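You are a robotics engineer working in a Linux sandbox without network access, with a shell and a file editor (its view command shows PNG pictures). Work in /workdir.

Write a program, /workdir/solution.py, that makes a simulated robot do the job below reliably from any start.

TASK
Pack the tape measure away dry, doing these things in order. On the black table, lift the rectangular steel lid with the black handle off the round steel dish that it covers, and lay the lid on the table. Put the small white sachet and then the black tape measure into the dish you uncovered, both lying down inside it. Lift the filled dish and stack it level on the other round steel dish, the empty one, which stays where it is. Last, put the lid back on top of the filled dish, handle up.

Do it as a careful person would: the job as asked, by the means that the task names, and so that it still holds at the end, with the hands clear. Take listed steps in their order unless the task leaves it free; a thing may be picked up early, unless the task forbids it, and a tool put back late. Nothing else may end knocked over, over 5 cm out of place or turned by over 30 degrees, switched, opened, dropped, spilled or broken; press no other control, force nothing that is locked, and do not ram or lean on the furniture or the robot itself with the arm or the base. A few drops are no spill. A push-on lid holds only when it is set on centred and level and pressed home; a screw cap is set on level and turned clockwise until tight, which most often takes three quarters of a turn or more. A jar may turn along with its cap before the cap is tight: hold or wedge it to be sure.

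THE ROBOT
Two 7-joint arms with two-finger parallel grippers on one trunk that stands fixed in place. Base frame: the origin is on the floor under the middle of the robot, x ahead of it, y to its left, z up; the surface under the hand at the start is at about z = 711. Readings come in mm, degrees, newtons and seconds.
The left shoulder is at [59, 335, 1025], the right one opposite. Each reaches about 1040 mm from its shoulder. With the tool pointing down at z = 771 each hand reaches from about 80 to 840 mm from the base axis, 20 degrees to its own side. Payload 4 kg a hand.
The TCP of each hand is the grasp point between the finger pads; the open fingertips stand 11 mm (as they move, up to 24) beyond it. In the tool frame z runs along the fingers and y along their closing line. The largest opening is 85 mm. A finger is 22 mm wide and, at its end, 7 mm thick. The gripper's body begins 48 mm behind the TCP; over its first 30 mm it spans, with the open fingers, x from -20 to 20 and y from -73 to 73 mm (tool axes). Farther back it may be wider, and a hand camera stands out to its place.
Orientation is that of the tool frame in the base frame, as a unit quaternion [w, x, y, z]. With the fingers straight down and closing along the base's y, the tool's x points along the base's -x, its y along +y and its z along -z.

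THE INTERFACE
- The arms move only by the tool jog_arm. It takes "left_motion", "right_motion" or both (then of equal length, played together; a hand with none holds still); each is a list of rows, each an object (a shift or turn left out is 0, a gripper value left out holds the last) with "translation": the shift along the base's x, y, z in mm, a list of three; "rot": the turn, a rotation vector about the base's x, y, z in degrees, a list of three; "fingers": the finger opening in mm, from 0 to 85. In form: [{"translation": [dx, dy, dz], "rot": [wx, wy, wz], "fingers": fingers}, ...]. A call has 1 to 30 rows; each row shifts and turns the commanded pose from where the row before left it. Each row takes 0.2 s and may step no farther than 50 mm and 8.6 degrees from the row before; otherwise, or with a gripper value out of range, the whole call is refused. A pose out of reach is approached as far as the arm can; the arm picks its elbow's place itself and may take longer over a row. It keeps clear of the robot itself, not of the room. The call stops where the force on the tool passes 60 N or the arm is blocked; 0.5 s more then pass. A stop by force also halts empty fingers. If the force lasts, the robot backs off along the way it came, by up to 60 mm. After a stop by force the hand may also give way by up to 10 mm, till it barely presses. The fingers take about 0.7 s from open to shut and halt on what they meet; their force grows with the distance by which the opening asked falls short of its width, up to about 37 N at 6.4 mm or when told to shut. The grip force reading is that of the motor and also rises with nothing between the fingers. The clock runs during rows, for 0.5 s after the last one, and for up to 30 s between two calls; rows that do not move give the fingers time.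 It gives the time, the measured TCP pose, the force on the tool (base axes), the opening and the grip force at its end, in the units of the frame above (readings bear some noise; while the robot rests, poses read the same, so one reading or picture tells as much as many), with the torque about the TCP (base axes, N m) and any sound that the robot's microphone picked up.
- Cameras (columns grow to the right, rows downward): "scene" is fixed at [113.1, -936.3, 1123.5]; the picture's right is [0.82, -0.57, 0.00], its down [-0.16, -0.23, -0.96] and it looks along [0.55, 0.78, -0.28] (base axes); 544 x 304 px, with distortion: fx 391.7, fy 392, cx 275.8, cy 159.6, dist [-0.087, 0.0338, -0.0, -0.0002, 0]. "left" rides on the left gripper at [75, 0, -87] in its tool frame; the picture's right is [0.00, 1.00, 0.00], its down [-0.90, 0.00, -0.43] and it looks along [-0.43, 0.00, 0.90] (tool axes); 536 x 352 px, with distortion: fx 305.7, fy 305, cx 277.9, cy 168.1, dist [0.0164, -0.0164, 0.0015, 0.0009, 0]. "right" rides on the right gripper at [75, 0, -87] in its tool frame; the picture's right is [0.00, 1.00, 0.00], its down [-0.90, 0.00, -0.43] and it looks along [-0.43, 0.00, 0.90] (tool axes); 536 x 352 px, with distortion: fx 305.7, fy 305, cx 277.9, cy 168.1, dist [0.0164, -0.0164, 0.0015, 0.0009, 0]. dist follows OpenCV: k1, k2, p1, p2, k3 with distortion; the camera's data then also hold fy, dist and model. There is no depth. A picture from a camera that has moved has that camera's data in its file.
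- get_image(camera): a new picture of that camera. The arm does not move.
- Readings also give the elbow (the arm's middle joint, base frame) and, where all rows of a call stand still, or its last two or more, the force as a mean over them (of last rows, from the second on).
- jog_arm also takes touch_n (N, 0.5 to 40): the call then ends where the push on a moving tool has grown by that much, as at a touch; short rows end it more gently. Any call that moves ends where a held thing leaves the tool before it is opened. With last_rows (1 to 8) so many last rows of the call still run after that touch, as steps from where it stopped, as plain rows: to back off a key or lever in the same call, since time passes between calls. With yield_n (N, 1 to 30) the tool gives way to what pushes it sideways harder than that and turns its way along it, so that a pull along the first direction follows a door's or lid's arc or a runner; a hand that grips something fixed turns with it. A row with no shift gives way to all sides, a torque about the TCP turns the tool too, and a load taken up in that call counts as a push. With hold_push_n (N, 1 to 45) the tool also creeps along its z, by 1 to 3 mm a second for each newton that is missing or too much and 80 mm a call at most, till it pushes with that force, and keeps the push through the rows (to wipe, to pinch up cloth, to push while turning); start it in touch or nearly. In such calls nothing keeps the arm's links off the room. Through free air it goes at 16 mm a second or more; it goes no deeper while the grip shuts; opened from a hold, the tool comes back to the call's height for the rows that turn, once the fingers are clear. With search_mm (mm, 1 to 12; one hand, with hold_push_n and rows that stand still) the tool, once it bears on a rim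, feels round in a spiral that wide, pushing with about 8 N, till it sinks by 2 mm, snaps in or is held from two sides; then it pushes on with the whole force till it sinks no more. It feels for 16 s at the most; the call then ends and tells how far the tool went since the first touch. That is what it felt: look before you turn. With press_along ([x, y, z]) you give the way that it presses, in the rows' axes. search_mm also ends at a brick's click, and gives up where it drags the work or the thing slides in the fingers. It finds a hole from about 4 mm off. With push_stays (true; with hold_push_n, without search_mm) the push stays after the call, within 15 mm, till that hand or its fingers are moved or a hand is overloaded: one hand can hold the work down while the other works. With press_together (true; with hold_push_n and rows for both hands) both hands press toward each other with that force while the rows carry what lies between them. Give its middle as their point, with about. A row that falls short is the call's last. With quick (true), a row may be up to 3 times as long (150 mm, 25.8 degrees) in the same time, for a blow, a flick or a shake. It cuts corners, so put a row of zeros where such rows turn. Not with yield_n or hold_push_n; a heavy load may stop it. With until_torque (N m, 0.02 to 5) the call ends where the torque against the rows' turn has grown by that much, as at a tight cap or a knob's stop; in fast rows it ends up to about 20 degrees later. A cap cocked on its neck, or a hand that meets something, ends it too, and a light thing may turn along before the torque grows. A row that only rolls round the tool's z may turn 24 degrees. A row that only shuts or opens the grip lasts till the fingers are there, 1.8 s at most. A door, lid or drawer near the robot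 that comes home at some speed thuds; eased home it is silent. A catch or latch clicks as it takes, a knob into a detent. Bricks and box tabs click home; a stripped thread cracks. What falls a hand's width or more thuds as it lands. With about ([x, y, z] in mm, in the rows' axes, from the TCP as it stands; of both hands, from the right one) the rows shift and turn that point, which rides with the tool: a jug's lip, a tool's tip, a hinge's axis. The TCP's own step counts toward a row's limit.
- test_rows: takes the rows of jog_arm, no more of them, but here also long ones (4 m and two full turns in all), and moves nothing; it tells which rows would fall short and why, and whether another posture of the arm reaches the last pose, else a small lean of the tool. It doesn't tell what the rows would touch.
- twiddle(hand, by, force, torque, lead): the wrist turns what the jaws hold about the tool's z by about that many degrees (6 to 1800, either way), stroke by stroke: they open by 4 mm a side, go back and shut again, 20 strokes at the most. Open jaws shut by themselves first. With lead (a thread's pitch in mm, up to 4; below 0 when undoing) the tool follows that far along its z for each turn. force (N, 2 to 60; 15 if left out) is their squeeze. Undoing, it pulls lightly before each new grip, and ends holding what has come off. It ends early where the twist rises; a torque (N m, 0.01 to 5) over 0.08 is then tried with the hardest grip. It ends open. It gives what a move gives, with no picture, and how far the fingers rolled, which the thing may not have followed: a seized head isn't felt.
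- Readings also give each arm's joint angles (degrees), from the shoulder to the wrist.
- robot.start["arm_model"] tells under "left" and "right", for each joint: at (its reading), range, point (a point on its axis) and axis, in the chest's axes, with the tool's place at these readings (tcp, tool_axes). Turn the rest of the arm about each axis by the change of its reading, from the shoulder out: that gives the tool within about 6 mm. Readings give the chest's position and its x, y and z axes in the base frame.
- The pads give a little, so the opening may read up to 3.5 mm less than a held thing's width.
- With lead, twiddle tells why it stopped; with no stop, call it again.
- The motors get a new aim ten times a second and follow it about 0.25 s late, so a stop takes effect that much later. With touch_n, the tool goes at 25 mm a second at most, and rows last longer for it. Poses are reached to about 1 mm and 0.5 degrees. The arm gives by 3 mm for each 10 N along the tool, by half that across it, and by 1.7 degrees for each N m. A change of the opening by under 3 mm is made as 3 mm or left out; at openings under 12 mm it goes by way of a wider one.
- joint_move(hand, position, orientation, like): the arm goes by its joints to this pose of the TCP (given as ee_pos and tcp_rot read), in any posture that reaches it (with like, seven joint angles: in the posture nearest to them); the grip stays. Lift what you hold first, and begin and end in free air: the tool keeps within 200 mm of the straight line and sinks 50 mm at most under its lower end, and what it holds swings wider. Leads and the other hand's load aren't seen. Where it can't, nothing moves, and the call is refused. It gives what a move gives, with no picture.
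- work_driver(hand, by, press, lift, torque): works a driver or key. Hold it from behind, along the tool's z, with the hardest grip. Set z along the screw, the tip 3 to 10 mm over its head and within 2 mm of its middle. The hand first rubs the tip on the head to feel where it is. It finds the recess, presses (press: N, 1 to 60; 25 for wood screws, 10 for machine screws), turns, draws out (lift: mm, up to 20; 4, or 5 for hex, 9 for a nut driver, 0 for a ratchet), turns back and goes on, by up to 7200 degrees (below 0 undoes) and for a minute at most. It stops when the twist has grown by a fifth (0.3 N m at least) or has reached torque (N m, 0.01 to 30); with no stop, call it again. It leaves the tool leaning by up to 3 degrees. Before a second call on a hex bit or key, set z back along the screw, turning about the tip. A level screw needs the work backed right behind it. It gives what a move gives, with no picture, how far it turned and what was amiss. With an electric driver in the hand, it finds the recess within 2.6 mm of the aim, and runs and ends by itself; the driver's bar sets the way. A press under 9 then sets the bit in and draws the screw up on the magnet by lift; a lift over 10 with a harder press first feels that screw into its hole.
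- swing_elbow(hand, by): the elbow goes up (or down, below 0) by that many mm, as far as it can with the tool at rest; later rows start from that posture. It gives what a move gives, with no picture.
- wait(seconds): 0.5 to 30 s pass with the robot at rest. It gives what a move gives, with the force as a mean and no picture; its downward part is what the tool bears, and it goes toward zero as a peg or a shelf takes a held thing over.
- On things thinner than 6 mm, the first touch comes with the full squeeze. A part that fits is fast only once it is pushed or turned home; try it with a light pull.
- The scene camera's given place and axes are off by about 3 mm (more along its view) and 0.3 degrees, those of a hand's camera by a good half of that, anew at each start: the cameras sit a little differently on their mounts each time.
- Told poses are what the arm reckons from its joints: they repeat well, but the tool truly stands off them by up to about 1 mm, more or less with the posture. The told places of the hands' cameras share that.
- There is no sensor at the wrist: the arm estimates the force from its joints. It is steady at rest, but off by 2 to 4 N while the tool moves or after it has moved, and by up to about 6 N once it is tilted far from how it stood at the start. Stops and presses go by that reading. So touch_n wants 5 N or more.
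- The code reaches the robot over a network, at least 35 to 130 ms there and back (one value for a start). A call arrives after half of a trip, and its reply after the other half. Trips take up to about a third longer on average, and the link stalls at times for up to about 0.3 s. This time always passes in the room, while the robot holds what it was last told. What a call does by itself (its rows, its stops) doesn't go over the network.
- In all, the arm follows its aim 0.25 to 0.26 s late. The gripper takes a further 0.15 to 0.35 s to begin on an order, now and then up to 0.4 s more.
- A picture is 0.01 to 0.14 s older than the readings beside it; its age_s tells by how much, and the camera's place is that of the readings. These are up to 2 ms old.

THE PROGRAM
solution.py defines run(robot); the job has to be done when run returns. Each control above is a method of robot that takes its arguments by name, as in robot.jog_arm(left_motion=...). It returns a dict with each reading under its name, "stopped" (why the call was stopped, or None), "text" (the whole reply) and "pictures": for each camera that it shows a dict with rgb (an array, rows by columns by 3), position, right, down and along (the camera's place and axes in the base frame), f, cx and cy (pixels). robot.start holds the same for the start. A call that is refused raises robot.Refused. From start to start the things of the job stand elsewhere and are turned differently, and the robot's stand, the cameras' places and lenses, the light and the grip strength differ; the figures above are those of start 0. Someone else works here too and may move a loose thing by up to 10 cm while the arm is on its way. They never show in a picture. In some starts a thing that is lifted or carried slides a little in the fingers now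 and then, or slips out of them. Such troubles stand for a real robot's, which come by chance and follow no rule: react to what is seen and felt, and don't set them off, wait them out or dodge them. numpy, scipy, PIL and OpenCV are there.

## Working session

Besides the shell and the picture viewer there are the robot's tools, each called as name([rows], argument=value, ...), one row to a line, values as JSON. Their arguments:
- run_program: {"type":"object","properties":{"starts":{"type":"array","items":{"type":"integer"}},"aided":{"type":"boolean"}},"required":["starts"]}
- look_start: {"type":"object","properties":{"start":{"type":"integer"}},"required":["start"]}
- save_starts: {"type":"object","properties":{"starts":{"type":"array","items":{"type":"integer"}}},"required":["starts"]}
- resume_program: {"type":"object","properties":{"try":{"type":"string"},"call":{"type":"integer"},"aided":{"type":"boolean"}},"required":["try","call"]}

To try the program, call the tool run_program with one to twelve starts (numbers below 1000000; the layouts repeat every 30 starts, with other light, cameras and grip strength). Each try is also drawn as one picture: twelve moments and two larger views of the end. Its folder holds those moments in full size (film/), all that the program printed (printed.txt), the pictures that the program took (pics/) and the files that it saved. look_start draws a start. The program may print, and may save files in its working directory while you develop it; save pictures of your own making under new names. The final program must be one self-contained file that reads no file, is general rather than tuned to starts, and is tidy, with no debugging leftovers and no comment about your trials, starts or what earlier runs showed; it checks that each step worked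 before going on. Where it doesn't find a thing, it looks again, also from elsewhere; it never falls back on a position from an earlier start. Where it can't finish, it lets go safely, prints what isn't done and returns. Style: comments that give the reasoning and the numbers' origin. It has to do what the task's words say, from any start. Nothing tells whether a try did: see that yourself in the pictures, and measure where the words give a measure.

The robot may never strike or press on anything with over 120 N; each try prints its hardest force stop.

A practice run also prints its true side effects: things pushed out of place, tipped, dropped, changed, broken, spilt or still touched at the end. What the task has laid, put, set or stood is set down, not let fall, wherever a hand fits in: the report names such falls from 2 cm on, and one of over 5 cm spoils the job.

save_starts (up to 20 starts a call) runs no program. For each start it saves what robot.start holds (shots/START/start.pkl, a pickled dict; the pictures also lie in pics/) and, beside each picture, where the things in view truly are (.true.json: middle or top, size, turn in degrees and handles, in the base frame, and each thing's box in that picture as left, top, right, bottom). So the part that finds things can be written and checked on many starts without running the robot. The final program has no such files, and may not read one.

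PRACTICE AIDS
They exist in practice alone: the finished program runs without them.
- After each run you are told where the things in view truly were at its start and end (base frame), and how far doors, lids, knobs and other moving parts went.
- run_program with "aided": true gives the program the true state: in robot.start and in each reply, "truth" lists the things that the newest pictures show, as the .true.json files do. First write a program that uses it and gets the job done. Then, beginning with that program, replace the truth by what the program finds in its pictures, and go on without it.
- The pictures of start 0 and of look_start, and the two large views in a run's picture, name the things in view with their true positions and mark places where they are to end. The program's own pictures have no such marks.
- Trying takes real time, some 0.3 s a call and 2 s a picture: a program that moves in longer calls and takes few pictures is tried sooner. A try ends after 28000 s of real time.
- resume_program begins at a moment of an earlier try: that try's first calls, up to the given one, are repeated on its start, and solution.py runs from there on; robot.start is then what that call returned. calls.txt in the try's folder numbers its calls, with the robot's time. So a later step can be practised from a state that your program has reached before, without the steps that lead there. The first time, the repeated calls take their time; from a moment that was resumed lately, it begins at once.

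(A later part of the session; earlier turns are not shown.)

```bash
cd /workdir && cat src/10_head.py src/20_vision.py
```

```text
"""Pack the tape measure away dry.

The lid goes from its dish to a free patch of the table, the sachet and the tape measure go into
the dish, the dish is nested in the spare one, and the lid goes back on top. Things are found by
fitting their outlines to the hand cameras' pictures; each is looked at again just before it is
gripped and after it is let go, and a step that did not come off is done again.

Units: mm, degrees, N; base frame. A tool pose is [x, y, z, heading, pitch, roll]. With all three
angles 0 the fingers point down and the camera stands out toward +x. The heading turns that about
the vertical, the pitch swings the fingertips toward the camera's side, and the roll swings them
along their closing line.
"""
import copy
from contextlib import contextmanager, suppress
from dataclasses import dataclass, field, replace
from functools import partial

import cv2
import numpy as np
from scipy.spatial.transform import Rotation

# Sizes of the things, measured in the hand cameras' pictures and by touch.
TABLE = 711.0                   # the table's top
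LID_SIZE = (182.0, 147.0)       # the handle runs along the long side
LID_EDGE = 6.0                  # the plate's outline over the lid's foot
LID_PLATE = 10.0                # the plate's top, with a margin
LID_BAR = 34.0                  # axis of the handle's bar over the lid's foot
BAR_WIDTH = 8.0
BAR_HALF = 37.0                 # from the lid's middle to the handle's posts
RIM_R, RIM_Z = 75.0, 42.0       # outer radius and height of a dish's rim
FLOOR_R, FLOOR_Z = 62.5, 14.0   # a dish stands on a foot, so its floor is raised
WALL_LEAN = 22.0                # flare of the wall between floor and rim
SACHET_SIZE = (32.0, 40.0, 4.0)
TAPE_SIZE = (56.0, 54.0, 33.0)  # along the belt clip, across it, height with the clip
HEIGHTS = {"lid": LID_BAR + BAR_WIDTH / 2, "dish": RIM_Z, "sachet": SACHET_SIZE[2], "tape": TAPE_SIZE[2]}

UP = np.array([0.0, 0.0, 1.0])


class Trouble(Exception):
    """A step did not go as planned; it may be tried again after a new look."""


def wrap(angle, period=360.0):
    return (angle + period / 2) % period - period / 2


def heading_vector(angle):
    a = np.radians(angle)
    return np.stack([np.cos(a), np.sin(a), np.zeros_like(a)], -1)


def spin(points, angle):
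    """Points turned about the z axis; `angle` broadcasts against their leading axes."""
    points = np.asarray(points, float)
    c, s = np.cos(np.radians(angle)), np.sin(np.radians(angle))
    x, y, z = points[..., 0], points[..., 1], points[..., 2]
    return np.stack(np.broadcast_arrays(c * x - s * y, s * x + c * y, z), -1)


def grid(*axes):
    """All combinations of the given values, one to a row."""
    return np.stack(np.meshgrid(*axes, indexing="ij"), -1).reshape(-1, len(axes)).astype(float)


def yaw_and_lean(axes):
    """One or many rotation matrices as a turn about the vertical followed by a lean."""
    lean = np.cross(UP, axes[..., 2])
    size = np.linalg.norm(lean, axis=-1, keepdims=True)
    lean *= np.arctan2(size, axes[..., 2:, 2]) / (size + 1e-9)
    ahead = Rotation.from_rotvec(-lean).apply(axes[..., 0])
    return np.degrees(np.arctan2(ahead[..., 1], ahead[..., 0])), np.degrees(lean[..., :2])


@dataclass
class Thing:
    """Where a thing is: the middle of its foot, its turn, and its lean as a rotation vector; how
    well that fitted; and the name of its look, for a kind that has more than one."""
    kind: str
    at: np.ndarray
    yaw: float = 0.0
    lean: np.ndarray = field(default_factory=lambda: np.zeros(2))
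    score: float = 0.0
    look: str = ""

    @property
    def shape(self):
        return SHAPES[self.look or self.kind]

    @property
    def axes(self):
        return (Rotation.from_rotvec([*self.lean, 0], degrees=True)
                * Rotation.from_euler("z", self.yaw, degrees=True)).as_matrix()

    @property
    def tilt(self):
        return float(np.hypot(*self.lean))

    @property
    def level(self):
        return replace(self, lean=np.zeros(2))

    @property
    def grounded(self):
        """As if it stood on the table right below."""
        return replace(self.level, at=np.array([*self.at[:2], TABLE]))

    def to_base(self, points):
        return np.asarray(points, float) @ self.axes.T + self.at

    def to_local(self, points):
        return (np.asarray(points, float) - self.at) @ self.axes

    def following(self, origin, new_origin, turn):
        """The thing after a rigid move that takes one point to another and turns about it."""
        yaw, lean = yaw_and_lean(turn @ self.axes)
        return replace(self, at=new_origin + turn @ (self.at - origin),
                       yaw=self.yaw + wrap(yaw - self.yaw), lean=lean)

    def apart(self, other):
        return float(np.hypot(*(self.at - other.at)[:2]))


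def outline(kind):
    """Points round a thing's foot, in its own frame."""
    if kind == "dish":
        return RIM_R * heading_vector(np.arange(0, 360, 15))
    size = {"lid": LID_SIZE, "sachet": SACHET_SIZE, "tape": TAPE_SIZE}[kind]
    points = grid(np.linspace(-1, 1, 5), np.linspace(-1, 1, 5), [0])
    points = points[np.abs(points).max(1) == 1] * [size[0] / 2, size[1] / 2, 0]
    return np.vstack([points, [31, -33, 0]]) if kind == "tape" else points      # its hook


# ---------------------------------------------------------------------------------------------
# Seeing
# ---------------------------------------------------------------------------------------------

def fingertip(opening):
    """How far the fingertips stand beyond the TCP. They swing on an arc: 11 mm open, 24 shut."""
    swing = np.arcsin(opening / 114.3 - 0.087)
    return 11.0 + 53.8 * (np.cos(swing) - np.cos(np.radians(41.0)))


def edge_fields(gray, blur):
    """Four channels: the direction of the brightness gradient, and that direction with its angle
    doubled, which is the same for both sides of a thin line. Their length is near 1 on any clear
    edge and near 0 on the table's mottle, so the light and the contrast hardly matter."""
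    level = cv2.GaussianBlur(np.log(gray + 20.0), (0, 0), blur)
    gx, gy = (cv2.Sobel(level, cv2.CV_32F, *d, scale=1 / 8) for d in ((1, 0), (0, 1)))
    size = np.sqrt(gx * gx + gy * gy + 0.03 ** 2)
    gx, gy = gx / size, gy / size
    return np.dstack([gx, gy, cv2.GaussianBlur(np.dstack([gx * gx - gy * gy, 2 * gx * gy]), (0, 0), 1.0)])


def sample(image, pixels):
    """Bilinear look-up at an array of (column, row) with two leading axes; 0 outside."""
    pixels = np.clip(pixels, -1e4, 1e4).astype(np.float32)
    return cv2.remap(image, pixels[..., 0], pixels[..., 1], cv2.INTER_LINEAR)


class View:
    """A hand camera's picture, with the hand's own fingers masked out."""

    def __init__(self, picture, tcp, axes, opening):
        self.picture = picture
        self.position = np.asarray(picture["position"], float)
        self.frame = np.array([picture["right"], picture["down"], picture["along"]], float)
        self.rgb = np.asarray(picture["rgb"], np.float32)
        self.gray = self.rgb.mean(2)
        self.clear = np.zeros(self.gray.shape, np.float32)
        self.clear[2:-14, 2:-2] = 1     # the gripper's body shows in the lowest rows
        half, tip = opening / 2, fingertip(opening)
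        # Corners of the gripper's parts in the tool frame, read off pictures at several openings.
        pad = grid([-12.5, 11.5], [half - 1.2, half + 8.5], [tip + 1, tip - 39])
        finger = np.vstack([grid([-8, 8], [half + 5, half + 13.5], [tip - 14]),
                            grid([-12, 11], [half - 1, half + 16], [tip - 44, tip - 75])])
        link = np.vstack([grid([-10, 11], [half + 5, half + 30], [tip - 42]),
                          grid([-10, 11], [half + 5, half + 62], [tip - 76])])
        body = np.vstack([grid([-20, 0], [half + 5], [tip - 44]), grid([-20, 0], [0], [-45]),
                          grid([-20, 0], [0, half + 5], [-60])])
        for part in (pad, finger, link, body):
            for side in (1, -1):
                corners = self.project((part * [1, side, 1]) @ axes.T + tcp)
                cv2.fillConvexPoly(self.clear, cv2.convexHull(corners.astype(np.int32)), 0)
        self.sharp, self.softened = edge_fields(self.gray, 0.9), {}

    def edges(self, blur):
        """The edge channels, widened by about `blur` pixels and raised back to their height."""
        blur = round(2 * blur) / 2
        if blur not in self.softened:
            fields = self.sharp * self.clear[..., None]
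            if blur:        # a sharp edge's own profile is about 1.4 pixels wide to each side
                fields = cv2.GaussianBlur(fields, (0, 0), blur) * np.float32(np.hypot(1, blur / 1.4))
            self.softened[blur] = fields * self.clear[..., None]
        return self.softened[blur]

    def without(self, things):
        """The same view with these things, and so what they hide, masked out as well."""
        view = copy.copy(self)
        view.clear, view.softened = self.clear.copy(), {}
        for thing in things:
            shell = np.vstack([outline(thing.kind), thing.shape.edges[:, :3]])
            corners = self.project(thing.to_base(shell + 3 * np.sign(shell) * [1, 1, 0]))
            cv2.fillConvexPoly(view.clear, cv2.convexHull(corners.astype(np.int32)), 0)
        return view

    def for_black(self, clutter):
        """The view made fit for finding the tape's bare case: these points are masked out, and
        edges of tint count too, as the table is bluish and the case is not."""
        view = self.without([])
        for pixel in self.project(clutter).astype(int).tolist():
            cv2.circle(view.clear, pixel, 2, 0, -1)
        rgb = cv2.GaussianBlur(self.rgb, (0, 0), 1.5) + 5
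        view.sharp = edge_fields((self.gray + 20) * (rgb[..., 2] / rgb[..., 0]) ** 2 - 20, 0.9)
        return view

    def project(self, points):
        """Pixels of points of the base frame, with the lens's distortion; far off if behind it."""
        p, c = (points - self.position) @ self.frame.T, self.picture
        depth = np.maximum(p[..., 2], 1.0)
        x, y = np.clip(p[..., 0] / depth, -1.5, 1.5), np.clip(p[..., 1] / depth, -1.5, 1.5)
        k1, k2, p1, p2, k3 = c.get("dist", np.zeros(5))
        r2 = x * x + y * y
        bend = np.maximum(1 + r2 * (k1 + r2 * (k2 + r2 * k3)), 0.75)
        u = x * bend + 2 * p1 * x * y + p2 * (r2 + 2 * x * x)
        v = y * bend + p1 * (r2 + 2 * y * y) + 2 * p2 * x * y
        return np.stack([c["f"] * u + c["cx"], c.get("fy", c["f"]) * v + c["cy"]], -1)

    def flat(self, image, chart, z):
        """The image as it would lie on the level plane at height z, and where that is seen."""
        pixels = self.project(chart.points(z))
        shrink = chart.cell * self.picture["f"] / max(self.position[2] - z, 1.0)
        if shrink > 1.3:
            image = cv2.GaussianBlur(image, (0, 0), 0.35 * shrink)
        seen = (sample(self.clear, pixels) > 0.99).astype(np.uint8)
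        return sample(image, pixels), cv2.erode(seen, np.ones((5, 5), np.uint8)).astype(np.float32)


@dataclass
class Chart:
    """A raster over the table: columns run along x, rows along y."""
    low: np.ndarray
    high: np.ndarray
    cell: float

    def points(self, z):
        x, y = np.meshgrid(*(np.arange(self.low[i], self.high[i], self.cell) for i in (0, 1)))
        return np.stack([x, y, np.full_like(x, z)], -1)

    def cells(self, points):
        return (points[..., :2] - self.low) / self.cell


WORK_AREA = (np.array([230.0, -400.0]), np.array([1130.0, 520.0]))     # what the survey shows


def stroke(path, z, spacing, weight, sign):
    """Edge points along a path that runs anticlockwise round a shape: rows of x, y, z, the outward
    normal, and the weights for an edge that is brighter inside (`sign` 1, darker -1) or any (0)."""
    path = np.asarray(path, float)
    along = np.concatenate([[0], np.cumsum(np.linalg.norm(np.diff(path, axis=0), axis=1))])
    count = max(int(along[-1] / spacing), 1)
    at = (np.arange(count) + 0.5) * along[-1] / count
    before, after = (np.stack([np.interp(at + d, along, path[:, i]) for i in (0, 1)], -1)
                     for d in (-0.5, 0.5))
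    tangent = (after - before) / np.linalg.norm(after - before, axis=1, keepdims=True)
    weights = np.array([sign, 1 - abs(sign)]) * weight / count
    return np.column_stack([(before + after) / 2, np.full(count, z), tangent[:, 1], -tangent[:, 0],
                            np.tile(weights, (count, 1))])


def arc(radius, start=0.0, end=360.0, centre=(0.0, 0.0)):
    return centre + radius * heading_vector(np.linspace(start, end, 73))[:, :2]


def rounded_box(length, width, radius, centre=(0.0, 0.0)):
    inner = np.array([length, width]) / 2 - radius
    path = np.vstack([arc(radius, 90 * i, 90 * i + 90, inner * corner + centre)
                      for i, corner in enumerate(([1, 1], [-1, 1], [-1, -1], [1, -1]))])
    return np.vstack([path, path[:1]])


def dark_line(half_length, y, half_width, z, spacing, weight):
    """Both edges of a dark line that runs along x."""
    return np.vstack([stroke([[-side * half_length, y - side * half_width],
                              [side * half_length, y - side * half_width]], z, spacing, weight / 2, -1)
                      for side in (1, -1)])


def sachet_edges(printed, sign):
    """The outline, and with the weight `printed` the four lines of text."""
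    return np.vstack([stroke(rounded_box(31, 38.5, 1), 2, 2, 1 - printed, sign)]
                     + [dark_line(11, y, 1.7, 3, 2.5, printed / 4) for y in (-11.4, -3.5, 3.5, 11.4)])


def case_corners(roll=None):
    """Corners of the tape's case: lying on its clip, or standing on its rim, rolled by `roll`."""
    face = np.vstack([arc(26)[:37:3], [[-26, -23], [-23, -26], [23, -26], [26, -23]]])
    if roll is None:
        return np.vstack([np.column_stack([face, np.full(len(face), z)]) for z in (6, 32)])
    x, z, _ = spin(face[:, [0, 1, 1]], roll).T
    return np.vstack([np.column_stack([x, np.full_like(x, y), z - z.min() + 2]) for y in (-13, 13)])


@dataclass
class Shape:
    """A thing's edges, or the corners of one that only shows as a silhouette; the turn after which
    they repeat and the step in which to try turns; how far the true edges may stray; the share of
    them that has to be in view; and the score that a true find reaches, 1 being a clear edge."""
    edges: np.ndarray
    period: float
    yaw_step: float
    play: float
    in_view: float
    enough: float


SHAPES = {
    # The bright plate and the dark bar over it.
    "lid": Shape(np.vstack([stroke(rounded_box(*LID_SIZE, 19), LID_EDGE, 5, 0.8, 1),
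                            dark_line(33, 0, BAR_WIDTH / 2, LID_BAR, 5, 0.2)]), 180, 3, 0.4, 0.5, 0.65),
    # The rim and the crease round the floor; both mirror the room, so their contrast varies.
    "dish": Shape(np.vstack([stroke(arc(RIM_R - 0.5), RIM_Z, 5, 0.4, 0),
                             stroke(arc(RIM_R), RIM_Z, 5, 0.3, 1),
                             stroke(arc(FLOOR_R - 0.5), FLOOR_Z, 5, 0.3, 0)]), 1, 1, 0.4, 0.35, 0.45),
    "sachet": Shape(sachet_edges(0.25, 1), 180, 7.5, 0.8, 0.6, 0.52),
    # On steel the sachet may look darker than its ground, or brighter, or just the same.
    "sachet on steel": Shape(sachet_edges(0.5, 0), 180, 7.5, 0.7, 0.6, 0.44),
    # The bright belt clip, its dark slot, and the faint outline of the black case.
    "tape": Shape(np.vstack([stroke(rounded_box(43, 17.5, 1, (0, -2)), 32, 2, 0.5, 1),
                             dark_line(10.5, -2, 2.8, 30, 2, 0.15),
                             stroke(np.vstack([[[27, -22]], arc(27, 0, 180, (0, -2)), [[-27, -24]]]),
                                    23, 3, 0.25, 0),
                             stroke([[-23, -27], [23, -27]], 26, 3, 0.1, 0)]), 360, 7.5, 0.4, 0.7, 0.66),
}
# A tape that has fallen may lie on its clip, or stand on its front, its side or its round back.
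TUMBLED = {"upturned": None, "standing 1": 0, "standing 2": 90, "standing 3": 180}
SHAPES.update({look: Shape(case_corners(roll), 360, 20, 0.8, 0.65, 0.44) for look, roll in TUMBLED.items()})


def edge_weights(normal, signed, either):
    """What to multiply the four edge channels by, for edges with these unit normals in a raster."""
    nx, ny = normal[..., 0], normal[..., 1]
    return np.stack([-signed * nx, -signed * ny,
                     either * (nx * nx - ny * ny), either * 2 * nx * ny], -1)


def search(kind, look, view, z, low, high, count=3):
    """The best few places and turns for a level thing with its foot at z, within a box. The view
    is laid flat at the height of each edge, and the shape is slid over the result."""
    shape = SHAPES[look]
    reach = np.linalg.norm(shape.edges[:, :2], axis=1).max() + 4
    chart = Chart(low - reach, high + reach, 2.0 if reach > 60 else 1.25)
    heights = np.round(shape.edges[:, 2] / 8)
    layers = []
    for height in np.unique(heights):
        edges = shape.edges[heights == height]
        gray, clear = view.flat(view.gray, chart, z + edges[:, 2].mean())
        layers.append((edges, edge_fields(gray, 1.0) * clear[..., None]))
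    rim = int(reach / chart.cell)
    rows, columns = np.array(clear.shape) - 2 * rim
    best, turn = np.full((rows, columns), -1, np.float32), np.zeros((rows, columns))
    for yaw in np.arange(0, shape.period, shape.yaw_step):
        score = np.zeros((rows, columns), np.float32)
        for edges, fields in layers:
            offsets = rim + np.round(spin(edges[:, :3], yaw)[:, :2] / chart.cell).astype(int)
            weights = edge_weights(spin(edges[:, [3, 4, 4]], yaw), *edges[:, 5:].T)
            for channel in np.flatnonzero(np.abs(weights).sum(0)):
                kernel = np.zeros((2 * rim + 1, 2 * rim + 1), np.float32)
                np.add.at(kernel, (offsets[:, 1], offsets[:, 0]), weights[:, channel])
                score += cv2.matchTemplate(fields[..., channel], kernel, cv2.TM_CCORR)
        turn[score > best] = yaw
        best = np.maximum(best, score)
    found, places = [], chart.points(z)[rim:, rim:]
    for _ in range(count):
        row, column = np.unravel_index(np.argmax(best), best.shape)
        found.append(Thing(kind, places[row, column].copy(), turn[row, column], look=look))
        cv2.circle(best, (int(column), int(row)), int(12 / chart.cell), -1, -1)
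    return found


def search_tumbled(look, views, z, low, high, count=2):
    """The same for the tape's silhouette, which changes with the place and so is tried at each."""
    shape, found = SHAPES[look], []
    spots = grid(*(np.arange(low[i], high[i], 7.0) for i in (0, 1)), [z])
    spots = spots[sum(sample(view.clear, view.project(spots[None] + 25 * UP))[0] for view in views) > 1.5]
    for yaw in np.arange(0, shape.period, shape.yaw_step) if len(spots) else []:
        score = match(shape, views, np.column_stack([spots, np.tile([yaw, 0, 0], (len(spots), 1))]), 2.5)
        found.append(Thing("tape", spots[np.argmax(score)], yaw, score=score.max(), look=look))
    return sorted(found, key=lambda thing: -thing.score)[:count]


def silhouette(pixels):
    """Points along the hull of each set of pixels, the hull's direction there, and their weights:
    the outline of a dark thing is not always darker inside, as its bevel may glint."""
    ways = heading_vector(np.arange(0, -360, -15))[:, :2]
    corners = np.take_along_axis(pixels, np.argmax(pixels @ ways.T, 1)[..., None], 1)
    sides = np.tile(np.roll(corners, -1, 1) - corners, (1, 3, 1))
    share = np.linalg.norm(sides, axis=-1)
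    share /= share.sum(1, keepdims=True) + 1e-9
    along = np.repeat([1 / 6, 3 / 6, 5 / 6], len(ways))[:, None]
    return np.tile(corners, (1, 3, 1)) + along * sides, sides, -0.3 * share, 0.7 * share


def match(shape, views, states, soft):
    """How well the shape fits the views in each state (x, y, z, yaw, lean about x, about y), its
    edges being allowed `soft` mm of play. What is hidden does not count against it, as long as
    enough of it is in view."""
    edges, total, seen = shape.edges, 0, 0
    axes = (Rotation.from_rotvec(np.pad(states[:, 4:], ((0, 0), (0, 1))), degrees=True)
            * Rotation.from_euler("z", states[:, 3:4], degrees=True)).as_matrix()
    points = edges[:, :3] @ np.swapaxes(axes, 1, 2) + states[:, None, :3]
    for view in views:
        pixels = view.project(points)
        if edges.shape[1] == 3:
            pixels, tangent, signed, either = silhouette(pixels)
        else:
            onward = (edges[:, [4, 3, 3]] * [-1, 1, 0]) @ np.swapaxes(axes, 1, 2)
            tangent, (signed, either) = view.project(points + onward) - pixels, edges[:, 5:].T
        # Seen from above, with rows running downward, the outside lies to this side.
        normal = tangent[..., ::-1] * [-1, 1] / (np.linalg.norm(tangent, axis=-1, keepdims=True) + 1e-9)
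        fields = view.edges(soft * view.picture["f"] / np.linalg.norm(states[0, :3] - view.position))
        fit = (sample(fields, pixels) * edge_weights(normal, signed, either)).sum(2)
        weight = np.abs(signed) + either
        total += np.minimum(fit, weight).sum(1)
        seen += (sample(view.clear, pixels) * weight).sum(1)
    return total / np.maximum(seen, shape.in_view * len(views))


def refine(thing, views, spread, pool=None):
    """The best fit near a guess, by random trials in a shrinking cloud of the given spread, against
    ever sharper edges. A slight pull toward the guess holds still what the pictures leave open."""
    rng, shape = np.random.default_rng(0), thing.shape
    guess, spread = np.array([*thing.at, thing.yaw, *thing.lean]), np.array(spread, float)
    spread[3] *= thing.kind != "dish"
    if pool is None:
        pool = guess + spread * rng.standard_normal((1200 if spread[4] else 200, 6))
    pool = np.vstack([guess, pool])
    for shrink in (1.0, 0.7, 0.5, 0.35, 0.25, 0.18, 0.12, 0.08, 0.05, 0.0):
        score = match(shape, views, pool, shape.play + 1.6 * max(shrink - 0.12, 0))
        pull = 0.002 * np.minimum(((pool - guess) / np.maximum(spread, 1e-6)) ** 2, 4).sum(1)
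        order = np.argsort(pull - score)[:16]
        state, best = pool[order[0]], score[order[0]]
        kin = pool[rng.choice(order, (3, 150 if spread[4] else 60))]
        pool = np.vstack([pool[order], kin[0] + 0.6 * (kin[1] - kin[2])
                          + 0.3 * shrink * spread * rng.standard_normal(kin[0].shape)])
    return replace(thing, at=state[:3], yaw=state[3], lean=state[4:], score=float(best))


def slides(thing, tcp, axes, count=2500):
    """States into which a held thing may have slid: out along the fingers by up to the length of
    the pads' hold, and turned about the fingertips, mostly by its weight's pull."""
    rng, tips = np.random.default_rng(0), tcp + 20 * axes[:, 2]
    spread = {"dish": [18, 8, 3], "lid": [12, 12, 2], "tape": [3, 15, 3]}[thing.kind]
    turns = Rotation.from_rotvec(spread * rng.standard_normal((count, 3)) @ axes.T, degrees=True)
    shifts = rng.uniform([-5, 0, -2], [5, 0, 20], (count, 3)) @ axes.T
    yaw, lean = yaw_and_lean(turns.as_matrix() @ thing.axes)
    return np.column_stack([tips + turns.apply(thing.at - tips + shifts),
                            thing.yaw + wrap(yaw - thing.yaw), lean])


def paper_likeness(sachet, view):
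    """0 to 1. Unlike labels, displays and glints, the sachet is colourless and dark all round."""
    face = sample(view.rgb, view.project(sachet.to_base(outline("sachet")[None] * 0.6)))[0]
    white = np.median(face) + 1
    pixels = view.project(sachet.to_base(np.stack([outline("sachet") * f for f in (1.45, 1.8)])))
    dark = sample(view.gray, pixels)[sample(view.clear, pixels) > 0.99] < 0.6 * white
    return (dark.sum() / max(dark.size, 1)) ** 2 * (np.median(np.ptp(face, axis=1)) < 0.3 * white)


def free_table(views, things):
    """A chart, and for each of its cells the distance to the nearest clutter or table edge; the
    given things move in the course of the job and are left out. Bare table is dark, colourless
    and without sharp edges in the views that show it."""
    chart = Chart(*WORK_AREA, 2.0)
    votes, seen = 0, 0
    for view in (view.without(things) for view in views):
        rgb, clear = view.flat(view.rgb, chart, TABLE)
        gray, dark = rgb.mean(2), np.percentile(view.gray[view.clear > 0], 35)
        sharp = np.linalg.norm(edge_fields(gray, 1.0)[..., :2], axis=2) > 0.82
        coloured = np.ptp(cv2.GaussianBlur(rgb, (0, 0), 1.5), axis=2) > 0.3 * gray + 10
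        marks = ((sharp | coloured | (gray > 2.4 * dark)) * clear).astype(np.uint8)
        _, labels, stats, _ = cv2.connectedComponentsWithStats(marks)
        speck = stats[:, 2:4].max(1) * chart.cell < 26      # dust and chips; the sachet is 32 mm
        # Widened, a low black thing's outline coincides in views from different sides.
        marks = cv2.dilate(marks * ~speck[labels], np.ones((3, 3), np.uint8))
        votes, seen = votes + marks * clear, seen + clear
    free = (votes < 0.4 * seen).astype(np.uint8)
    for thing in things:
        corners = chart.cells(thing.to_base(outline(thing.kind) + 9 * np.sign(outline(thing.kind))))
        cv2.fillConvexPoly(free, cv2.convexHull(corners.astype(np.int32)), 1)
    free = np.pad(free[1:-1, 1:-1], 1)
    return chart, cv2.distanceTransform(free, cv2.DIST_L2, 5) * chart.cell
```

```bash
cd /workdir && cat src/30_arm.py src/40_plan.py; cat dev/build.sh; cat dev/sub.py
```

```text
# ---------------------------------------------------------------------------------------------
# The arms
# ---------------------------------------------------------------------------------------------

TOOL_DOWN = np.diag([1.0, -1.0, -1.0])
CAMERA_AT = np.array([75.0, 0.0, -87.0])        # in the tool frame, as the robot's data give it
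CAMERA_ALONG = np.array([-0.43, 0.0, 0.903])
CAMERA_DOWN = np.array([-0.903, 0.0, -0.43])
OPEN = 85.0
CLEAR_Z = TABLE + 140       # an empty hand's TCP passes over all things of the job (up to 105 high)
SWING_Z = TABLE + 215       # a joint move may sink 50 mm and still clears the clutter (133 high)


def tool_axes(pose):
    """Rotation matrices of one or many tool poses."""
    angles = np.asarray(pose, float)[..., 3:6] * [1, -1, 1]
    flat = Rotation.from_euler("ZYX", angles.reshape(-1, 3), degrees=True).as_matrix()
    return (flat @ TOOL_DOWN).reshape(*angles.shape[:-1], 3, 3)


def tool_pose(at, axes, heading):
    """The pose with this rotation matrix whose heading is within half a turn of the given one."""
    turn, pitch, roll = Rotation.from_matrix(axes @ TOOL_DOWN).as_euler("ZYX", degrees=True)
    return np.array([*at, heading + wrap(turn - heading), -pitch, roll])


def shifted(pose, by):
    pose = np.array(pose, float)
    pose[..., :3] += by
    return pose


def backed(pose, distance):
    """The pose drawn back along the fingers."""
    return shifted(pose, -distance * tool_axes(pose)[..., 2])


class Hand:
    """One arm. Postures are reckoned with the elbow straight up, which every transit restores."""

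    def __init__(self, body, name):
        self.body, self.name = body, name
        self.side = 1 if name == "left" else -1
        start = body.robot.start
        model = start["arm_model"][name]
        joints = np.array(model["point"])
        self.shoulder = np.array([*joints[0, :2], joints[1, 2]]) + start["chest position"]
        self.upper = np.linalg.norm(joints[3] - joints[1])
        self.fore = np.linalg.norm(joints[5] - joints[3])
        self.length = np.linalg.norm(model["tcp"] - joints[5])
        self.rest = np.array([420.0, self.side * 400.0, 1010.0, -self.side * 70.0, 0.0, 0.0])
        self.asked = OPEN

    def read(self, key):
        return self.body.reading[f"{self.name}_{key}"]

    @property
    def opening(self):
        return self.read("width")

    @property
    def pose(self):
        """The measured pose. Of the headings a full turn apart, it is the one that joint 7 tells."""
        w, x, y, z = self.read("tcp_rot")
        at = np.array(self.read("ee_pos"))
        wound = self.bearing(at) - self.side * self.read("joint angles")[6]
        return tool_pose(at, Rotation.from_quat([x, y, z, w]).as_matrix(), wound)

    def bearing(self, points):
        d = np.asarray(points)[..., :2] - self.shoulder[:2]
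        return np.degrees(np.arctan2(d[..., 1], d[..., 0]))

    def unwound(self, poses):
        """The same poses with their headings within half a turn of the arm's direction."""
        poses = np.array(poses, float)
        bearing = self.bearing(poses)
        poses[..., 3] = bearing + wrap(poses[..., 3] - bearing)
        return poses

    def posture(self, poses):
        """Joint angles for these poses, and how far the wrist then is from the shoulder."""
        poses = np.asarray(poses, float)
        axes = tool_axes(poses)
        wrist = poses[..., :3] - self.length * axes[..., 2] - self.shoulder
        span = np.linalg.norm(wrist, axis=-1)
        a, b = self.upper, self.fore
        c = np.clip(span, a - b + 1, a + b - 0.01)
        turn = np.arctan2(wrist[..., 1], wrist[..., 0])
        elbow = np.pi - np.arccos((a * a + b * b - c * c) / (2 * a * b))
        lift = np.arccos(wrist[..., 2] / span) - np.arccos((a * a + c * c - b * b) / (2 * a * c))
        forearm = Rotation.from_euler("ZY", np.stack([turn, lift + elbow], -1).reshape(-1, 2))
        m = np.swapaxes(forearm.as_matrix().reshape(axes.shape), -1, -2) @ axes
        joints = [-self.side * turn, lift, np.zeros_like(turn), elbow,
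                  self.side * np.arctan2(m[..., 1, 2], m[..., 0, 2]),
                  np.arccos(np.clip(m[..., 2, 2], -1, 1)),
                  self.side * np.arctan2(-m[..., 2, 1], m[..., 2, 0])]
        return np.degrees(np.stack(joints, -1)), span

    def strain(self, poses):
        """0 for an easy pose, growing toward the joints' ends and the wrist's singular place
        (joint 6 at 0), infinite beyond. The margins leave room for the arm's own elbow drift."""
        q, span = self.posture(poses)
        full = self.upper + self.fore
        total = 0.0
        for value, easy, end in ((span, full - 30, full - 2.5), (q[..., 3], 128, 141),
                                 (q[..., 5], 35, 12), (q[..., 5], 100, 113),
                                 (np.abs(q[..., 4]), 65, 110), (np.abs(q[..., 6]), 105, 160)):
            part = np.maximum((value - easy) / (end - easy), 0)
            total = total + np.where(part > 1, np.inf, part ** 2)
        return total

    def path_strain(self, start, ends):
        """The worst strain on the straight ways from one pose to each of the others."""
        share = np.linspace(0, 1, 7)[:, None, None]
        return self.strain(start + share * (np.atleast_2d(ends) - start)).max(0)

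    def rows(self, poses, step, turn):
        """jog_arm rows from the present pose through these, of at most `step` mm, `turn` degrees."""
        rows, here = [], self.pose
        for goal in poses:
            change = np.asarray(goal, float) - here
            count = max(np.linalg.norm(change[:3]) / step, np.abs(change[3:]).sum() / turn, 1)
            way = here + np.linspace(0, 1, int(np.ceil(count)) + 1)[:, None] * change
            axes = tool_axes(way)
            turns = Rotation.from_matrix(axes[1:] @ np.swapaxes(axes[:-1], 1, 2))
            rows += [{"translation": t.tolist(), "rot": r.tolist()}
                     for t, r in zip(np.diff(way[:, :3], axis=0), turns.as_rotvec(degrees=True))]
            here = way[-1]
        return rows

    def jog(self, rows, **options):
        """Play the rows; returns why the robot stopped early, or None."""
        for i in range(0, len(rows), 30):
            stopped = self.body.call("jog_arm", **{f"{self.name}_motion": rows[i:i + 30]}, **options)
            if stopped:
                return stopped
        return None

    def off(self, pose):
        """Distance and angle between the hand and a pose."""
        here = self.pose
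        turn = Rotation.from_matrix(tool_axes(pose) @ tool_axes(here).T)
        return np.linalg.norm(here[:3] - pose[:3]), np.degrees(turn.magnitude())

    def move(self, *poses, step=40.0, turn=8.0, opening=None, **options):
        """Go through the poses in straight lines; not arriving is a Trouble."""
        rows = self.rows(poses, step, turn)
        if opening is not None:
            rows[0]["fingers"] = float(opening)
        stopped = self.jog(rows, **options)
        if not stopped and self.off(poses[-1])[0] > 2:     # rows count from the aim, not the place
            stopped = self.jog(self.rows(poses[-1:], step, turn), **options)
        distance, angle = self.off(poses[-1])
        if stopped or distance > 5 or angle > 3:
            raise Trouble(f"the {self.name} hand did not arrive: {stopped or 'out of reach'}")

    def trim(self, pose):
        """Take out the millimetre or two by which a longer move misses."""
        distance, angle = self.off(pose)
        if distance > 0.9 or angle > 0.6:
            self.move(pose)

    def feel(self, pose, force=6.0):
        """Creep toward the pose until the hand or its load touches something. Returns how far
        short of the pose that was, or None without a touch. The force reading is off by up to
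        4 N while moving, so a touch is at least 6 N, and it counts once it repeats."""
        last = np.inf
        while self.jog(self.rows([pose], 4.0, 2.0), touch_n=force):
            short = self.off(pose)[0]
            if last - short < 4:
                return short
            last = short
        if self.off(pose)[0] > 5:
            raise Trouble(f"the {self.name} hand cannot reach so far")
        return None

    def grip(self, opening):
        self.asked = opening
        self.jog([{"fingers": float(opening)}])

    def view(self):
        picture = self.body.robot.get_image(camera=self.name)["pictures"][self.name]
        return View(picture, self.pose[:3], tool_axes(self.pose), self.opening)

    def follows(self, *poses):
        """Whether the robot's own solver gets through these poses from its present posture."""
        rows = self.rows(poses, 150.0, 25.0)[:30]
        reply = self.body.robot.test_rows(**{f"{self.name}_motion": rows})
        return "fall short" not in reply["text"]

    def raised(self, pose, height):
        """The pose lifted to at least that height, and drawn in as far as the reach then needs."""
        pose = shifted(pose, max(height - pose[2], 0) * UP)
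        inward = -heading_vector(self.bearing(pose))
        while self.posture(pose)[1] > self.upper + self.fore - 8:
            pose = shifted(pose, 8 * inward)
        return pose

    def swing_to(self, pose):
        """A joint move to the pose that ends with the elbow up."""
        x, y, z, w = Rotation.from_matrix(tool_axes(pose)).as_quat().tolist()
        stopped = self.body.call("joint_move", hand=self.name, position=pose[:3].tolist(),
                                 orientation=[w, x, y, z], like=self.posture(pose)[0].tolist())
        if stopped:
            raise Trouble(f"the {self.name} arm was stopped: {stopped}")

    def travel(self, pose, opening=OPEN):
        """Bring the empty hand to a pose, passing over everything on the table."""
        pose, here = self.unwound(pose), self.pose
        drift = np.abs(self.posture(here)[0] - self.read("joint angles"))[[2, 4, 6]].max()
        way = [self.raised(here, CLEAR_Z), self.raised(pose, CLEAR_Z), pose]
        if (drift < 25 and np.abs(pose - here)[3] < 60
                and np.isfinite(self.path_strain(way[0], way[1])[0]) and self.follows(*way)):
            self.move(*way[:1])
            self.move(*way[1:], opening=opening)
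            return
        if here[2] < SWING_Z - 5:
            self.jog(self.rows([way[0], self.raised(here, SWING_Z)], 40.0, 8.0))
            if self.pose[2] < CLEAR_Z:
                raise Trouble(f"the {self.name} hand cannot rise")
        self.swing_to(self.raised(pose, SWING_Z))
        self.move(*way[1:], opening=opening)

    def park(self):
        if self.off(self.rest)[0] > 20:
            self.travel(self.rest)

    def go(self, pose, opening=OPEN):
        """Only one hand is over the table at a time."""
        self.body.other(self).park()
        self.travel(pose, opening)


class Body:
    """The robot with its latest readings."""

    def __init__(self, robot):
        self.robot, self.reading = robot, robot.start
        self.hands = [Hand(self, "left"), Hand(self, "right")]

    def other(self, hand):
        return self.hands[hand is self.hands[0]]

    def call(self, control, **arguments):
        try:
            self.reading = getattr(self.robot, control)(**arguments)
        except self.robot.Refused as refusal:
            raise Trouble(f"{control} was refused: {refusal}") from None
        return self.reading["stopped"]


# ---------------------------------------------------------------------------------------------
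# Choosing grips and places
# ---------------------------------------------------------------------------------------------

APPROACH = 75.0     # from this far back along the fingers the gripped point is in mid-picture
OVER = 18.0         # what is carried passes this far above the highest thing in its way
WALL_HOLD = 26.0    # how far the pads reach down the dish's wall


@dataclass
class Grip:
    """How a kind of thing is held: the opening on the way in; the openings asked for in turn until
    the fingers halt on it; the readings that mean it is held; the opening to let go; the room the
    hand needs; and how far the thing is carried between two looks at it."""
    wide: float
    asked: tuple
    holds: tuple
    loose: float
    room: float
    leg: float


GRIPS = {
    "lid": Grip(32.0, (0.0,), (4.0, 14.0), 28.0, 3.0, 110.0),
    # Asking for 4 mm under its length or its width holds the sachet without the full squeeze.
    "sachet": Grip(60.0, (36.0, 28.0), (29.0, 52.0), 50.0, 3.0, np.inf),
    "tape": Grip(78.0, (0.0,), (49.0, 72.0), 68.0, 2.0, np.inf),
    # A dish that slides in the fingers sags, and would drag what it passes over. Short legs keep
    # that under the 50 mm by which other things may end out of place.
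    "dish": Grip(20.0, (0.0,), (2.0, 11.0), 16.0, 0.0, 45.0),
}


def hand_points(opening):
    """Points on the hand's outside, in the tool frame: pads, links, body, wrist and camera."""
    half, tip = opening / 2, fingertip(opening)
    finger = np.vstack([grid([-11, 0, 11], [half, half + 7], tip - np.array([0, 12, 24, 36])),
                        grid([-14, 14], [half + 18], [tip - 42]),
                        grid([-20, 0, 20], [half + 31], [tip - 58, tip - 80])])
    ring = 42 * heading_vector(np.arange(0, 360, 45))
    return np.vstack([finger, finger * [1, -1, 1], grid([-20, 20], [-35, 0, 35], [-48, -63]),
                      ring - 78 * UP, ring - 130 * UP, ring - 190 * UP,
                      CAMERA_AT + grid([-20, 20], [-22, 22], [-15, 15])])


def in_base(poses, points):
    """Tool-frame points in the base frame, for each pose."""
    poses = np.asarray(poses, float)
    return points @ np.swapaxes(tool_axes(poses), -1, -2) + poses[..., None, :3]


def box_gap(points, length, width, height):
    over = np.abs(points - height / 2 * UP) - np.array([length, width, height]) / 2
    return np.linalg.norm(np.maximum(over, 0), axis=-1) + np.minimum(over.max(-1), 0)


def gap(thing, points):
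    """Distance from points to a thing. A dish counts as solid under its wall, not under its floor."""
    p = thing.to_local(points)
    if thing.kind == "dish":
        r, z = np.hypot(p[..., 0], p[..., 1]), p[..., 2]
        wall = np.clip((z - FLOOR_Z) / (RIM_Z - FLOOR_Z), 0, 1) * (RIM_R - FLOOR_R) + FLOOR_R - 2
        beside = np.maximum(wall - r, r - RIM_R)
        return np.where(z > RIM_Z, np.hypot(np.maximum(beside, 0), z - RIM_Z), beside)
    if thing.kind == "lid":
        return np.minimum(box_gap(p, *LID_SIZE, LID_PLATE),
                          box_gap(p, 2 * BAR_HALF + BAR_WIDTH, BAR_WIDTH, LID_BAR + BAR_WIDTH / 2))
    return box_gap(p, *(SACHET_SIZE if thing.kind == "sachet" else TAPE_SIZE))


def crowding(points, things, least, enough=8.0):
    """A cost for each set of points: 0 with `enough` more room than `least`, infinite under it."""
    room = np.full(points.shape[:-2], np.inf)
    for thing in things:
        room = np.minimum(room, gap(thing, points).min(-1))
    return np.where(room < least, np.inf, np.clip(1 - (room - least) / enough, 0, 1) ** 2)


def pinch_poses(point, angles, width, depth, lowest):
    """Poses that have `point` between the pads, `depth` short of the fingertips, lifted where a
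    corner of the opened or closing fingertips would come below the height `lowest`."""
    poses = np.hstack([np.tile(point, (len(angles), 1)), angles])
    poses = backed(poses, fingertip(width) - depth)
    corners = grid([-11, 11], [-width / 2 - 16, width / 2 + 16], [fingertip(width)])
    low = in_base(poses, corners)[..., 2].min(-1)
    return shifted(poses, np.maximum(lowest - low, 0)[:, None] * UP)


def rolled_first(angles):
    """Tool angles for rows of heading, pitch and roll in which the hand is rolled first and then
    pitched about its closing line, so that the pads stay parallel to the heading."""
    turns = Rotation.from_euler("ZXY", angles[:, [0, 2, 1]] * [1, 1, -1], degrees=True)
    return turns.as_euler("ZYX", degrees=True) * [1, -1, 1]


def grasps(thing):
    """Poses that grip a level thing, each with a cost. Leaning hands reach farther, but cost more."""
    if thing.kind == "lid":
        # Across the bar, which lies 17 mm up the pads so that a small slide does not lose it.
        # The bar is round, so the hand may lean about it as well as along it.
        angles = grid([thing.yaw, thing.yaw + 180], np.arange(0, 51, 5), np.arange(-35, 36, 7))
        poses = pinch_poses(thing.at + LID_BAR * UP, rolled_first(angles), BAR_WIDTH, 17,
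                            thing.at[2] + LID_PLATE + 4)
        return poses, angles[:, 1] / 30 + np.abs(angles[:, 2]) / 15
    if thing.kind == "sachet":
        # By two opposite edges, fingertips on the table. A pitched finger meets the 4 mm edge
        # with its lower corner only, so that corner goes beside the sachet's middle, or at the
        # end of the arm's reach nearer to its end.
        options = grid(thing.yaw + np.arange(0, 360, 7.5), [0, *np.arange(15, 67, 3)], [0], [0, 6, 11])
        angles, nearer = options[:, :3], options[:, 3]
        askew = np.abs(wrap(angles[:, 0] - thing.yaw, 90))
        lengthwise = np.abs(wrap(angles[:, 0] - thing.yaw, 180)) < 45
        pitch = np.radians(angles[:, 1])
        poses = pinch_poses(thing.at, angles, SACHET_SIZE[0], 0, thing.at[2])
        ahead = np.where(pitch > 0, 11 * np.cos(pitch) - 1.5 / np.tan(pitch + 1e-6), 0) - nearer
        return (shifted(poses, ahead[:, None] * heading_vector(angles[:, 0])),
                angles[:, 1] / 30 + (askew / 18) ** 2 + 0.3 * lengthwise + (nearer / 5) ** 2)
    if thing.kind == "tape":
        # Along the belt clip the pads meet two plain faces. Across it one pad would bear on the
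        # lock slide, and on one diagonal on the hook; those are for a tape out of easier reach.
        angles = grid(thing.yaw + np.arange(0, 360, 7.5), np.arange(0, 61, 5), [0, -7, 7, -14, 14])
        closing = wrap(angles[:, 0] - 90 - thing.yaw, 180)
        awkward = np.interp(closing, [-90, -75, -60, -22, -15, -7, 0, 7, 15, 30, 60, 75, 90],
                            [7, 8, 14, 14, 2, 0.5, 0, 0.5, 2, 8, 9, 8, 7])
        poses = pinch_poses(thing.at + 15 * UP, rolled_first(angles), TAPE_SIZE[0], 11, thing.at[2] + 4)
        return poses, angles[:, 1] / 30 + (angles[:, 2] / 9) ** 2 + awkward
    # The dish by its wall, the pads parallel to it. The filled dish weighs about 5 N, 70 mm from
    # the pads; a weak grip of 20 N bears that moment only over most of the wall's 30 mm.
    where, flip, pitch = grid(np.arange(0, 360, 10), [-1, 1], [0, 10, 20, 30]).T
    angles = rolled_first(np.stack([where + 90 * flip, pitch, flip * WALL_LEAN], -1))
    rim = thing.at + (RIM_R - 2) * heading_vector(where) + RIM_Z * UP
    depth = (WALL_HOLD - 11 * np.sin(np.radians(pitch))) / np.cos(np.radians(pitch))
    return backed(np.hstack([rim, angles]), (fingertip(5.0) - depth)[:, None]), pitch / 10


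def easiest(hands, poses, cost):
    """The hand and the pose for which the cost and the strain add up to the least."""
    total = np.array([cost + hand.strain(hand.unwound(poses)) for hand in hands])
    which, index = np.unravel_index(np.argmin(total), total.shape)
    return hands[which], hands[which].unwound(poses[index])


def goals_at(point):
    """Goals are rows of x, y, z, yaw, cost: here one place, turned any way."""
    return grid(*np.reshape(point, (3, 1)), np.arange(0, 360, 10), [0])


def goals_on_table(kind, table, things, place_cost):
    """Places that lie wholly on bare table and leave the hands room at the other things."""
    chart, room = table
    half = np.abs(outline(kind)).max(0)[:2]
    # Points at most 18 mm apart: with 10 mm of room at each, nothing lies between them.
    foot = grid(*(np.linspace(-h, h, int(h / 9) + 2) for h in half), [0])
    if kind == "dish":
        foot = foot[np.linalg.norm(foot, axis=1) < RIM_R]
    spots = chart.points(TABLE)[::8, ::8][room[::8, ::8] > half.min() / 2]
    cost = np.repeat(place_cost(spots), 12)
    spots, yaw = np.repeat(spots, 12, 0), np.tile(np.arange(0, 180, 15), len(spots))
    margin = sample(room, chart.cells(spin(foot, yaw[:, None]) + spots[:, None])).min(1)
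    ok = (margin > 10) & np.isfinite(cost)
    spots, yaw, cost, margin = spots[ok], yaw[ok], cost[ok], margin[ok]
    foot = spin(foot, yaw[:, None]) + spots[:, None]
    cost += (2 * np.clip(1 - (margin - 10) / 25, 0, 1) ** 2
             + 5 * crowding(foot, [thing.grounded for thing in things], 8, 55))
    goals = np.column_stack([spots, yaw, cost])[np.argsort(cost)[:200]]
    return np.vstack([goals, goals + [0, 0, 0, 180, 0]])


def stretch(hand, points):
    """How hard it is for the hand to work 40 mm over each point."""
    return np.min([hand.strain(np.column_stack([points + 40 * UP, hand.bearing(points),
                                                np.tile([pitch, 0], (len(points), 1))])) + pitch / 30
                   for pitch in (0, 15, 30, 45)], 0)


def onward_cost(hands, spots, target):
    """For each spot, how hard it is to take a thing from there to the target with one hand."""
    return (np.linalg.norm(spots - target.at, axis=1) / 400
            + np.min([stretch(hand, spots) + np.minimum(stretch(hand, target.at[None]), 20)
                      for hand in hands], 0))


def goals_inside(kind, dish, others):
    """Places on the dish's floor. The tape is higher than the wall, so it must not lie on the
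    sachet: the sachet goes toward the wall, and the tape beside it, off the middle, where it
    leaves the lid leaning least."""
    wanted, radii = (35.0, [28, 35]) if kind == "sachet" else (23.0, [5, 11, 17, 23])
    radius, where, yaw = grid(radii, np.arange(0, 360, 30), np.arange(0, 360, 15)).T
    at = dish.at + radius[:, None] * heading_vector(where) + FLOOR_Z * UP
    face = np.vstack([outline(kind) * share for share in (1, 0.6, 0.2)])
    foot = spin(face, yaw[:, None]) + at[:, None] + 2 * UP
    cost = (((radius - wanted) / 10) ** 2 + crowding(foot, [dish], 1.5, 4.0)
            + 2 * crowding(foot, others, 2.0))
    return np.column_stack([at, yaw, cost])[np.isfinite(cost)]


def carried(pose, thing, goals):
    """The tool poses that bring a thing, held at `pose`, to each goal, keeping it level."""
    turn = goals[:, 3] - thing.yaw
    return np.column_stack([goals[:, :3] + spin(pose[:3] - thing.at, turn), pose[3] + turn,
                            np.tile(pose[4:], (len(goals), 1))])


def moved_with(pose, before, after):
    """The tool pose that stands to the thing `after` as `pose` does to the thing `before`."""
    return tool_pose(after.to_base(before.to_local(pose[:3])),
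                     after.axes @ before.axes.T @ tool_axes(pose), pose[3])


@dataclass
class Plan:
    cost: float
    hand: Hand
    pick: np.ndarray
    place: np.ndarray
    goal: np.ndarray


def plan_place(hand, pick, thing, goals, others, height):
    """The best goal for a thing that is held at `pick` and carried with its foot at `height`."""
    places = hand.unwound(carried(pick, thing, goals))
    cost = goals[:, 4] + hand.strain(places) + np.abs(places[:, 3] - pick[3]) / 150
    ok = np.flatnonzero(np.isfinite(cost))
    if len(ok):
        grip = GRIPS[thing.kind]
        cost[ok] += crowding(in_base(places[ok], hand_points(grip.loose)), others, grip.room)
        ok = np.argsort(cost)[:60]
        above = shifted(places[ok], (height - goals[ok, 2:3]) * UP)
        total = cost[ok] + hand.path_strain(shifted(pick, (height - thing.at[2]) * UP), above)
        best = np.argmin(total)
        if np.isfinite(total[best]):
            return Plan(total[best], hand, pick, places[ok[best]], goals[ok[best]])
    return None


def plan_transfer(hands, thing, goals, near_pick, near_place, height, extra_cost):
    """The cheapest hand, grip and goal. Grips are tried from the cheapest on, until one alone
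    costs more than the best whole plan so far."""
    grip, options = GRIPS[thing.kind], []
    poses, base_cost = grasps(thing)
    for hand in hands:
        picks = hand.unwound(poses)
        cost = base_cost + np.maximum(hand.strain(picks), hand.strain(backed(picks, APPROACH)))
        picks, cost = picks[np.isfinite(cost)], cost[np.isfinite(cost)]
        if len(picks):
            shell = hand_points(grip.wide)
            points = in_base(picks, np.vstack([shell, shell - APPROACH / 2 * UP]))
            cost += crowding(points, near_pick, grip.room) + extra_cost(picks, points)
            options += [(c, hand, p) for c, p in zip(cost, picks) if np.isfinite(c)]
    best = None
    for cost, hand, pick in sorted(options, key=lambda option: option[0]):
        if best and cost >= best.cost:
            break
        plan = plan_place(hand, pick, thing, goals, near_place, height)
        if plan and (not best or cost + plan.cost < best.cost):
            best = replace(plan, cost=cost + plan.cost)
    return best


def view_poses(hand, point, distance, slant):
    """Poses from which the hand's camera has `point` a little above mid-picture, clear of the
    fingers, from about that distance and that angle off the vertical; each with a cost."""
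    angles = grid(np.arange(0, 360, 15), np.arange(-25, 86, 10), np.arange(-45, 46, 15))
    poses = np.hstack([np.zeros((len(angles), 3)), angles])
    axes = tool_axes(poses)
    sight = axes @ (CAMERA_ALONG - 0.12 * CAMERA_DOWN)
    sight /= np.linalg.norm(sight, axis=1, keepdims=True)
    poses[:, :3] = point - distance * sight - axes @ CAMERA_AT
    poses = hand.unwound(poses)
    cost = hand.strain(poses) + ((np.degrees(np.arccos(-sight[:, 2])) - slant) / 12) ** 2
    ok = np.isfinite(cost) & (poses[:, 2] > CLEAR_Z - 15)
    return poses[ok], cost[ok]
#!/bin/bash
# build.sh -> final file ; build.sh dev [FAULT] [RUN PIC [doubtful,..]] -> with logging, faults, resume state
cd /workdir
python3 - "$@" <<'P'
import sys,glob,pickle,zlib,base64
a=sys.argv[1:]
src='\n\n\n'.join(open(f).read().strip('\n') for f in sorted(glob.glob('src/[1-9]*.py')))+'\n'
out=src
if a:
    res='None'
    if len(a)>2:
        exec(open('dev/lib.py').read())
        log=load(a[2]); pic=int(a[3]); V=[mkview(l) for l in log[:6]]
        room=free_table(V,[Thing(*v) for v in log[6]['known'].values()])[1]
        st=dict(known=log[pic]['known'],room=room.astype(np.float16),doubtful=a[4].split(',') if len(a)>4 else [],arm_model=pickle.load(open('shots/0/start.pkl','rb'))['arm_model'])
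        res=repr(base64.b64encode(zlib.compress(pickle.dumps(st))))
        print('resume at call',[l.split()[0] for l in open(f'runs/{a[2]}/calls.txt') if 'get_image' in l][pic],log[pic]['name'])
    out+=open('dev/hook.py').read().replace('%SUBST%','False').replace('%FAULT%',a[1] if len(a)>1 else '0').replace('%RESUME%',res)
open('solution.py','w').write(out); compile(out,'solution.py','exec'); print(len(out.split('\n')),'lines')
P
import glob
def sub(f,a,b):
    f=glob.glob(f'/workdir/src/{f}*')[0] if f[0].isdigit() else f
    s=open(f).read(); assert s.count(a)==1,(f,a,s.count(a)); open(f,'w').write(s.replace(a,b))
```

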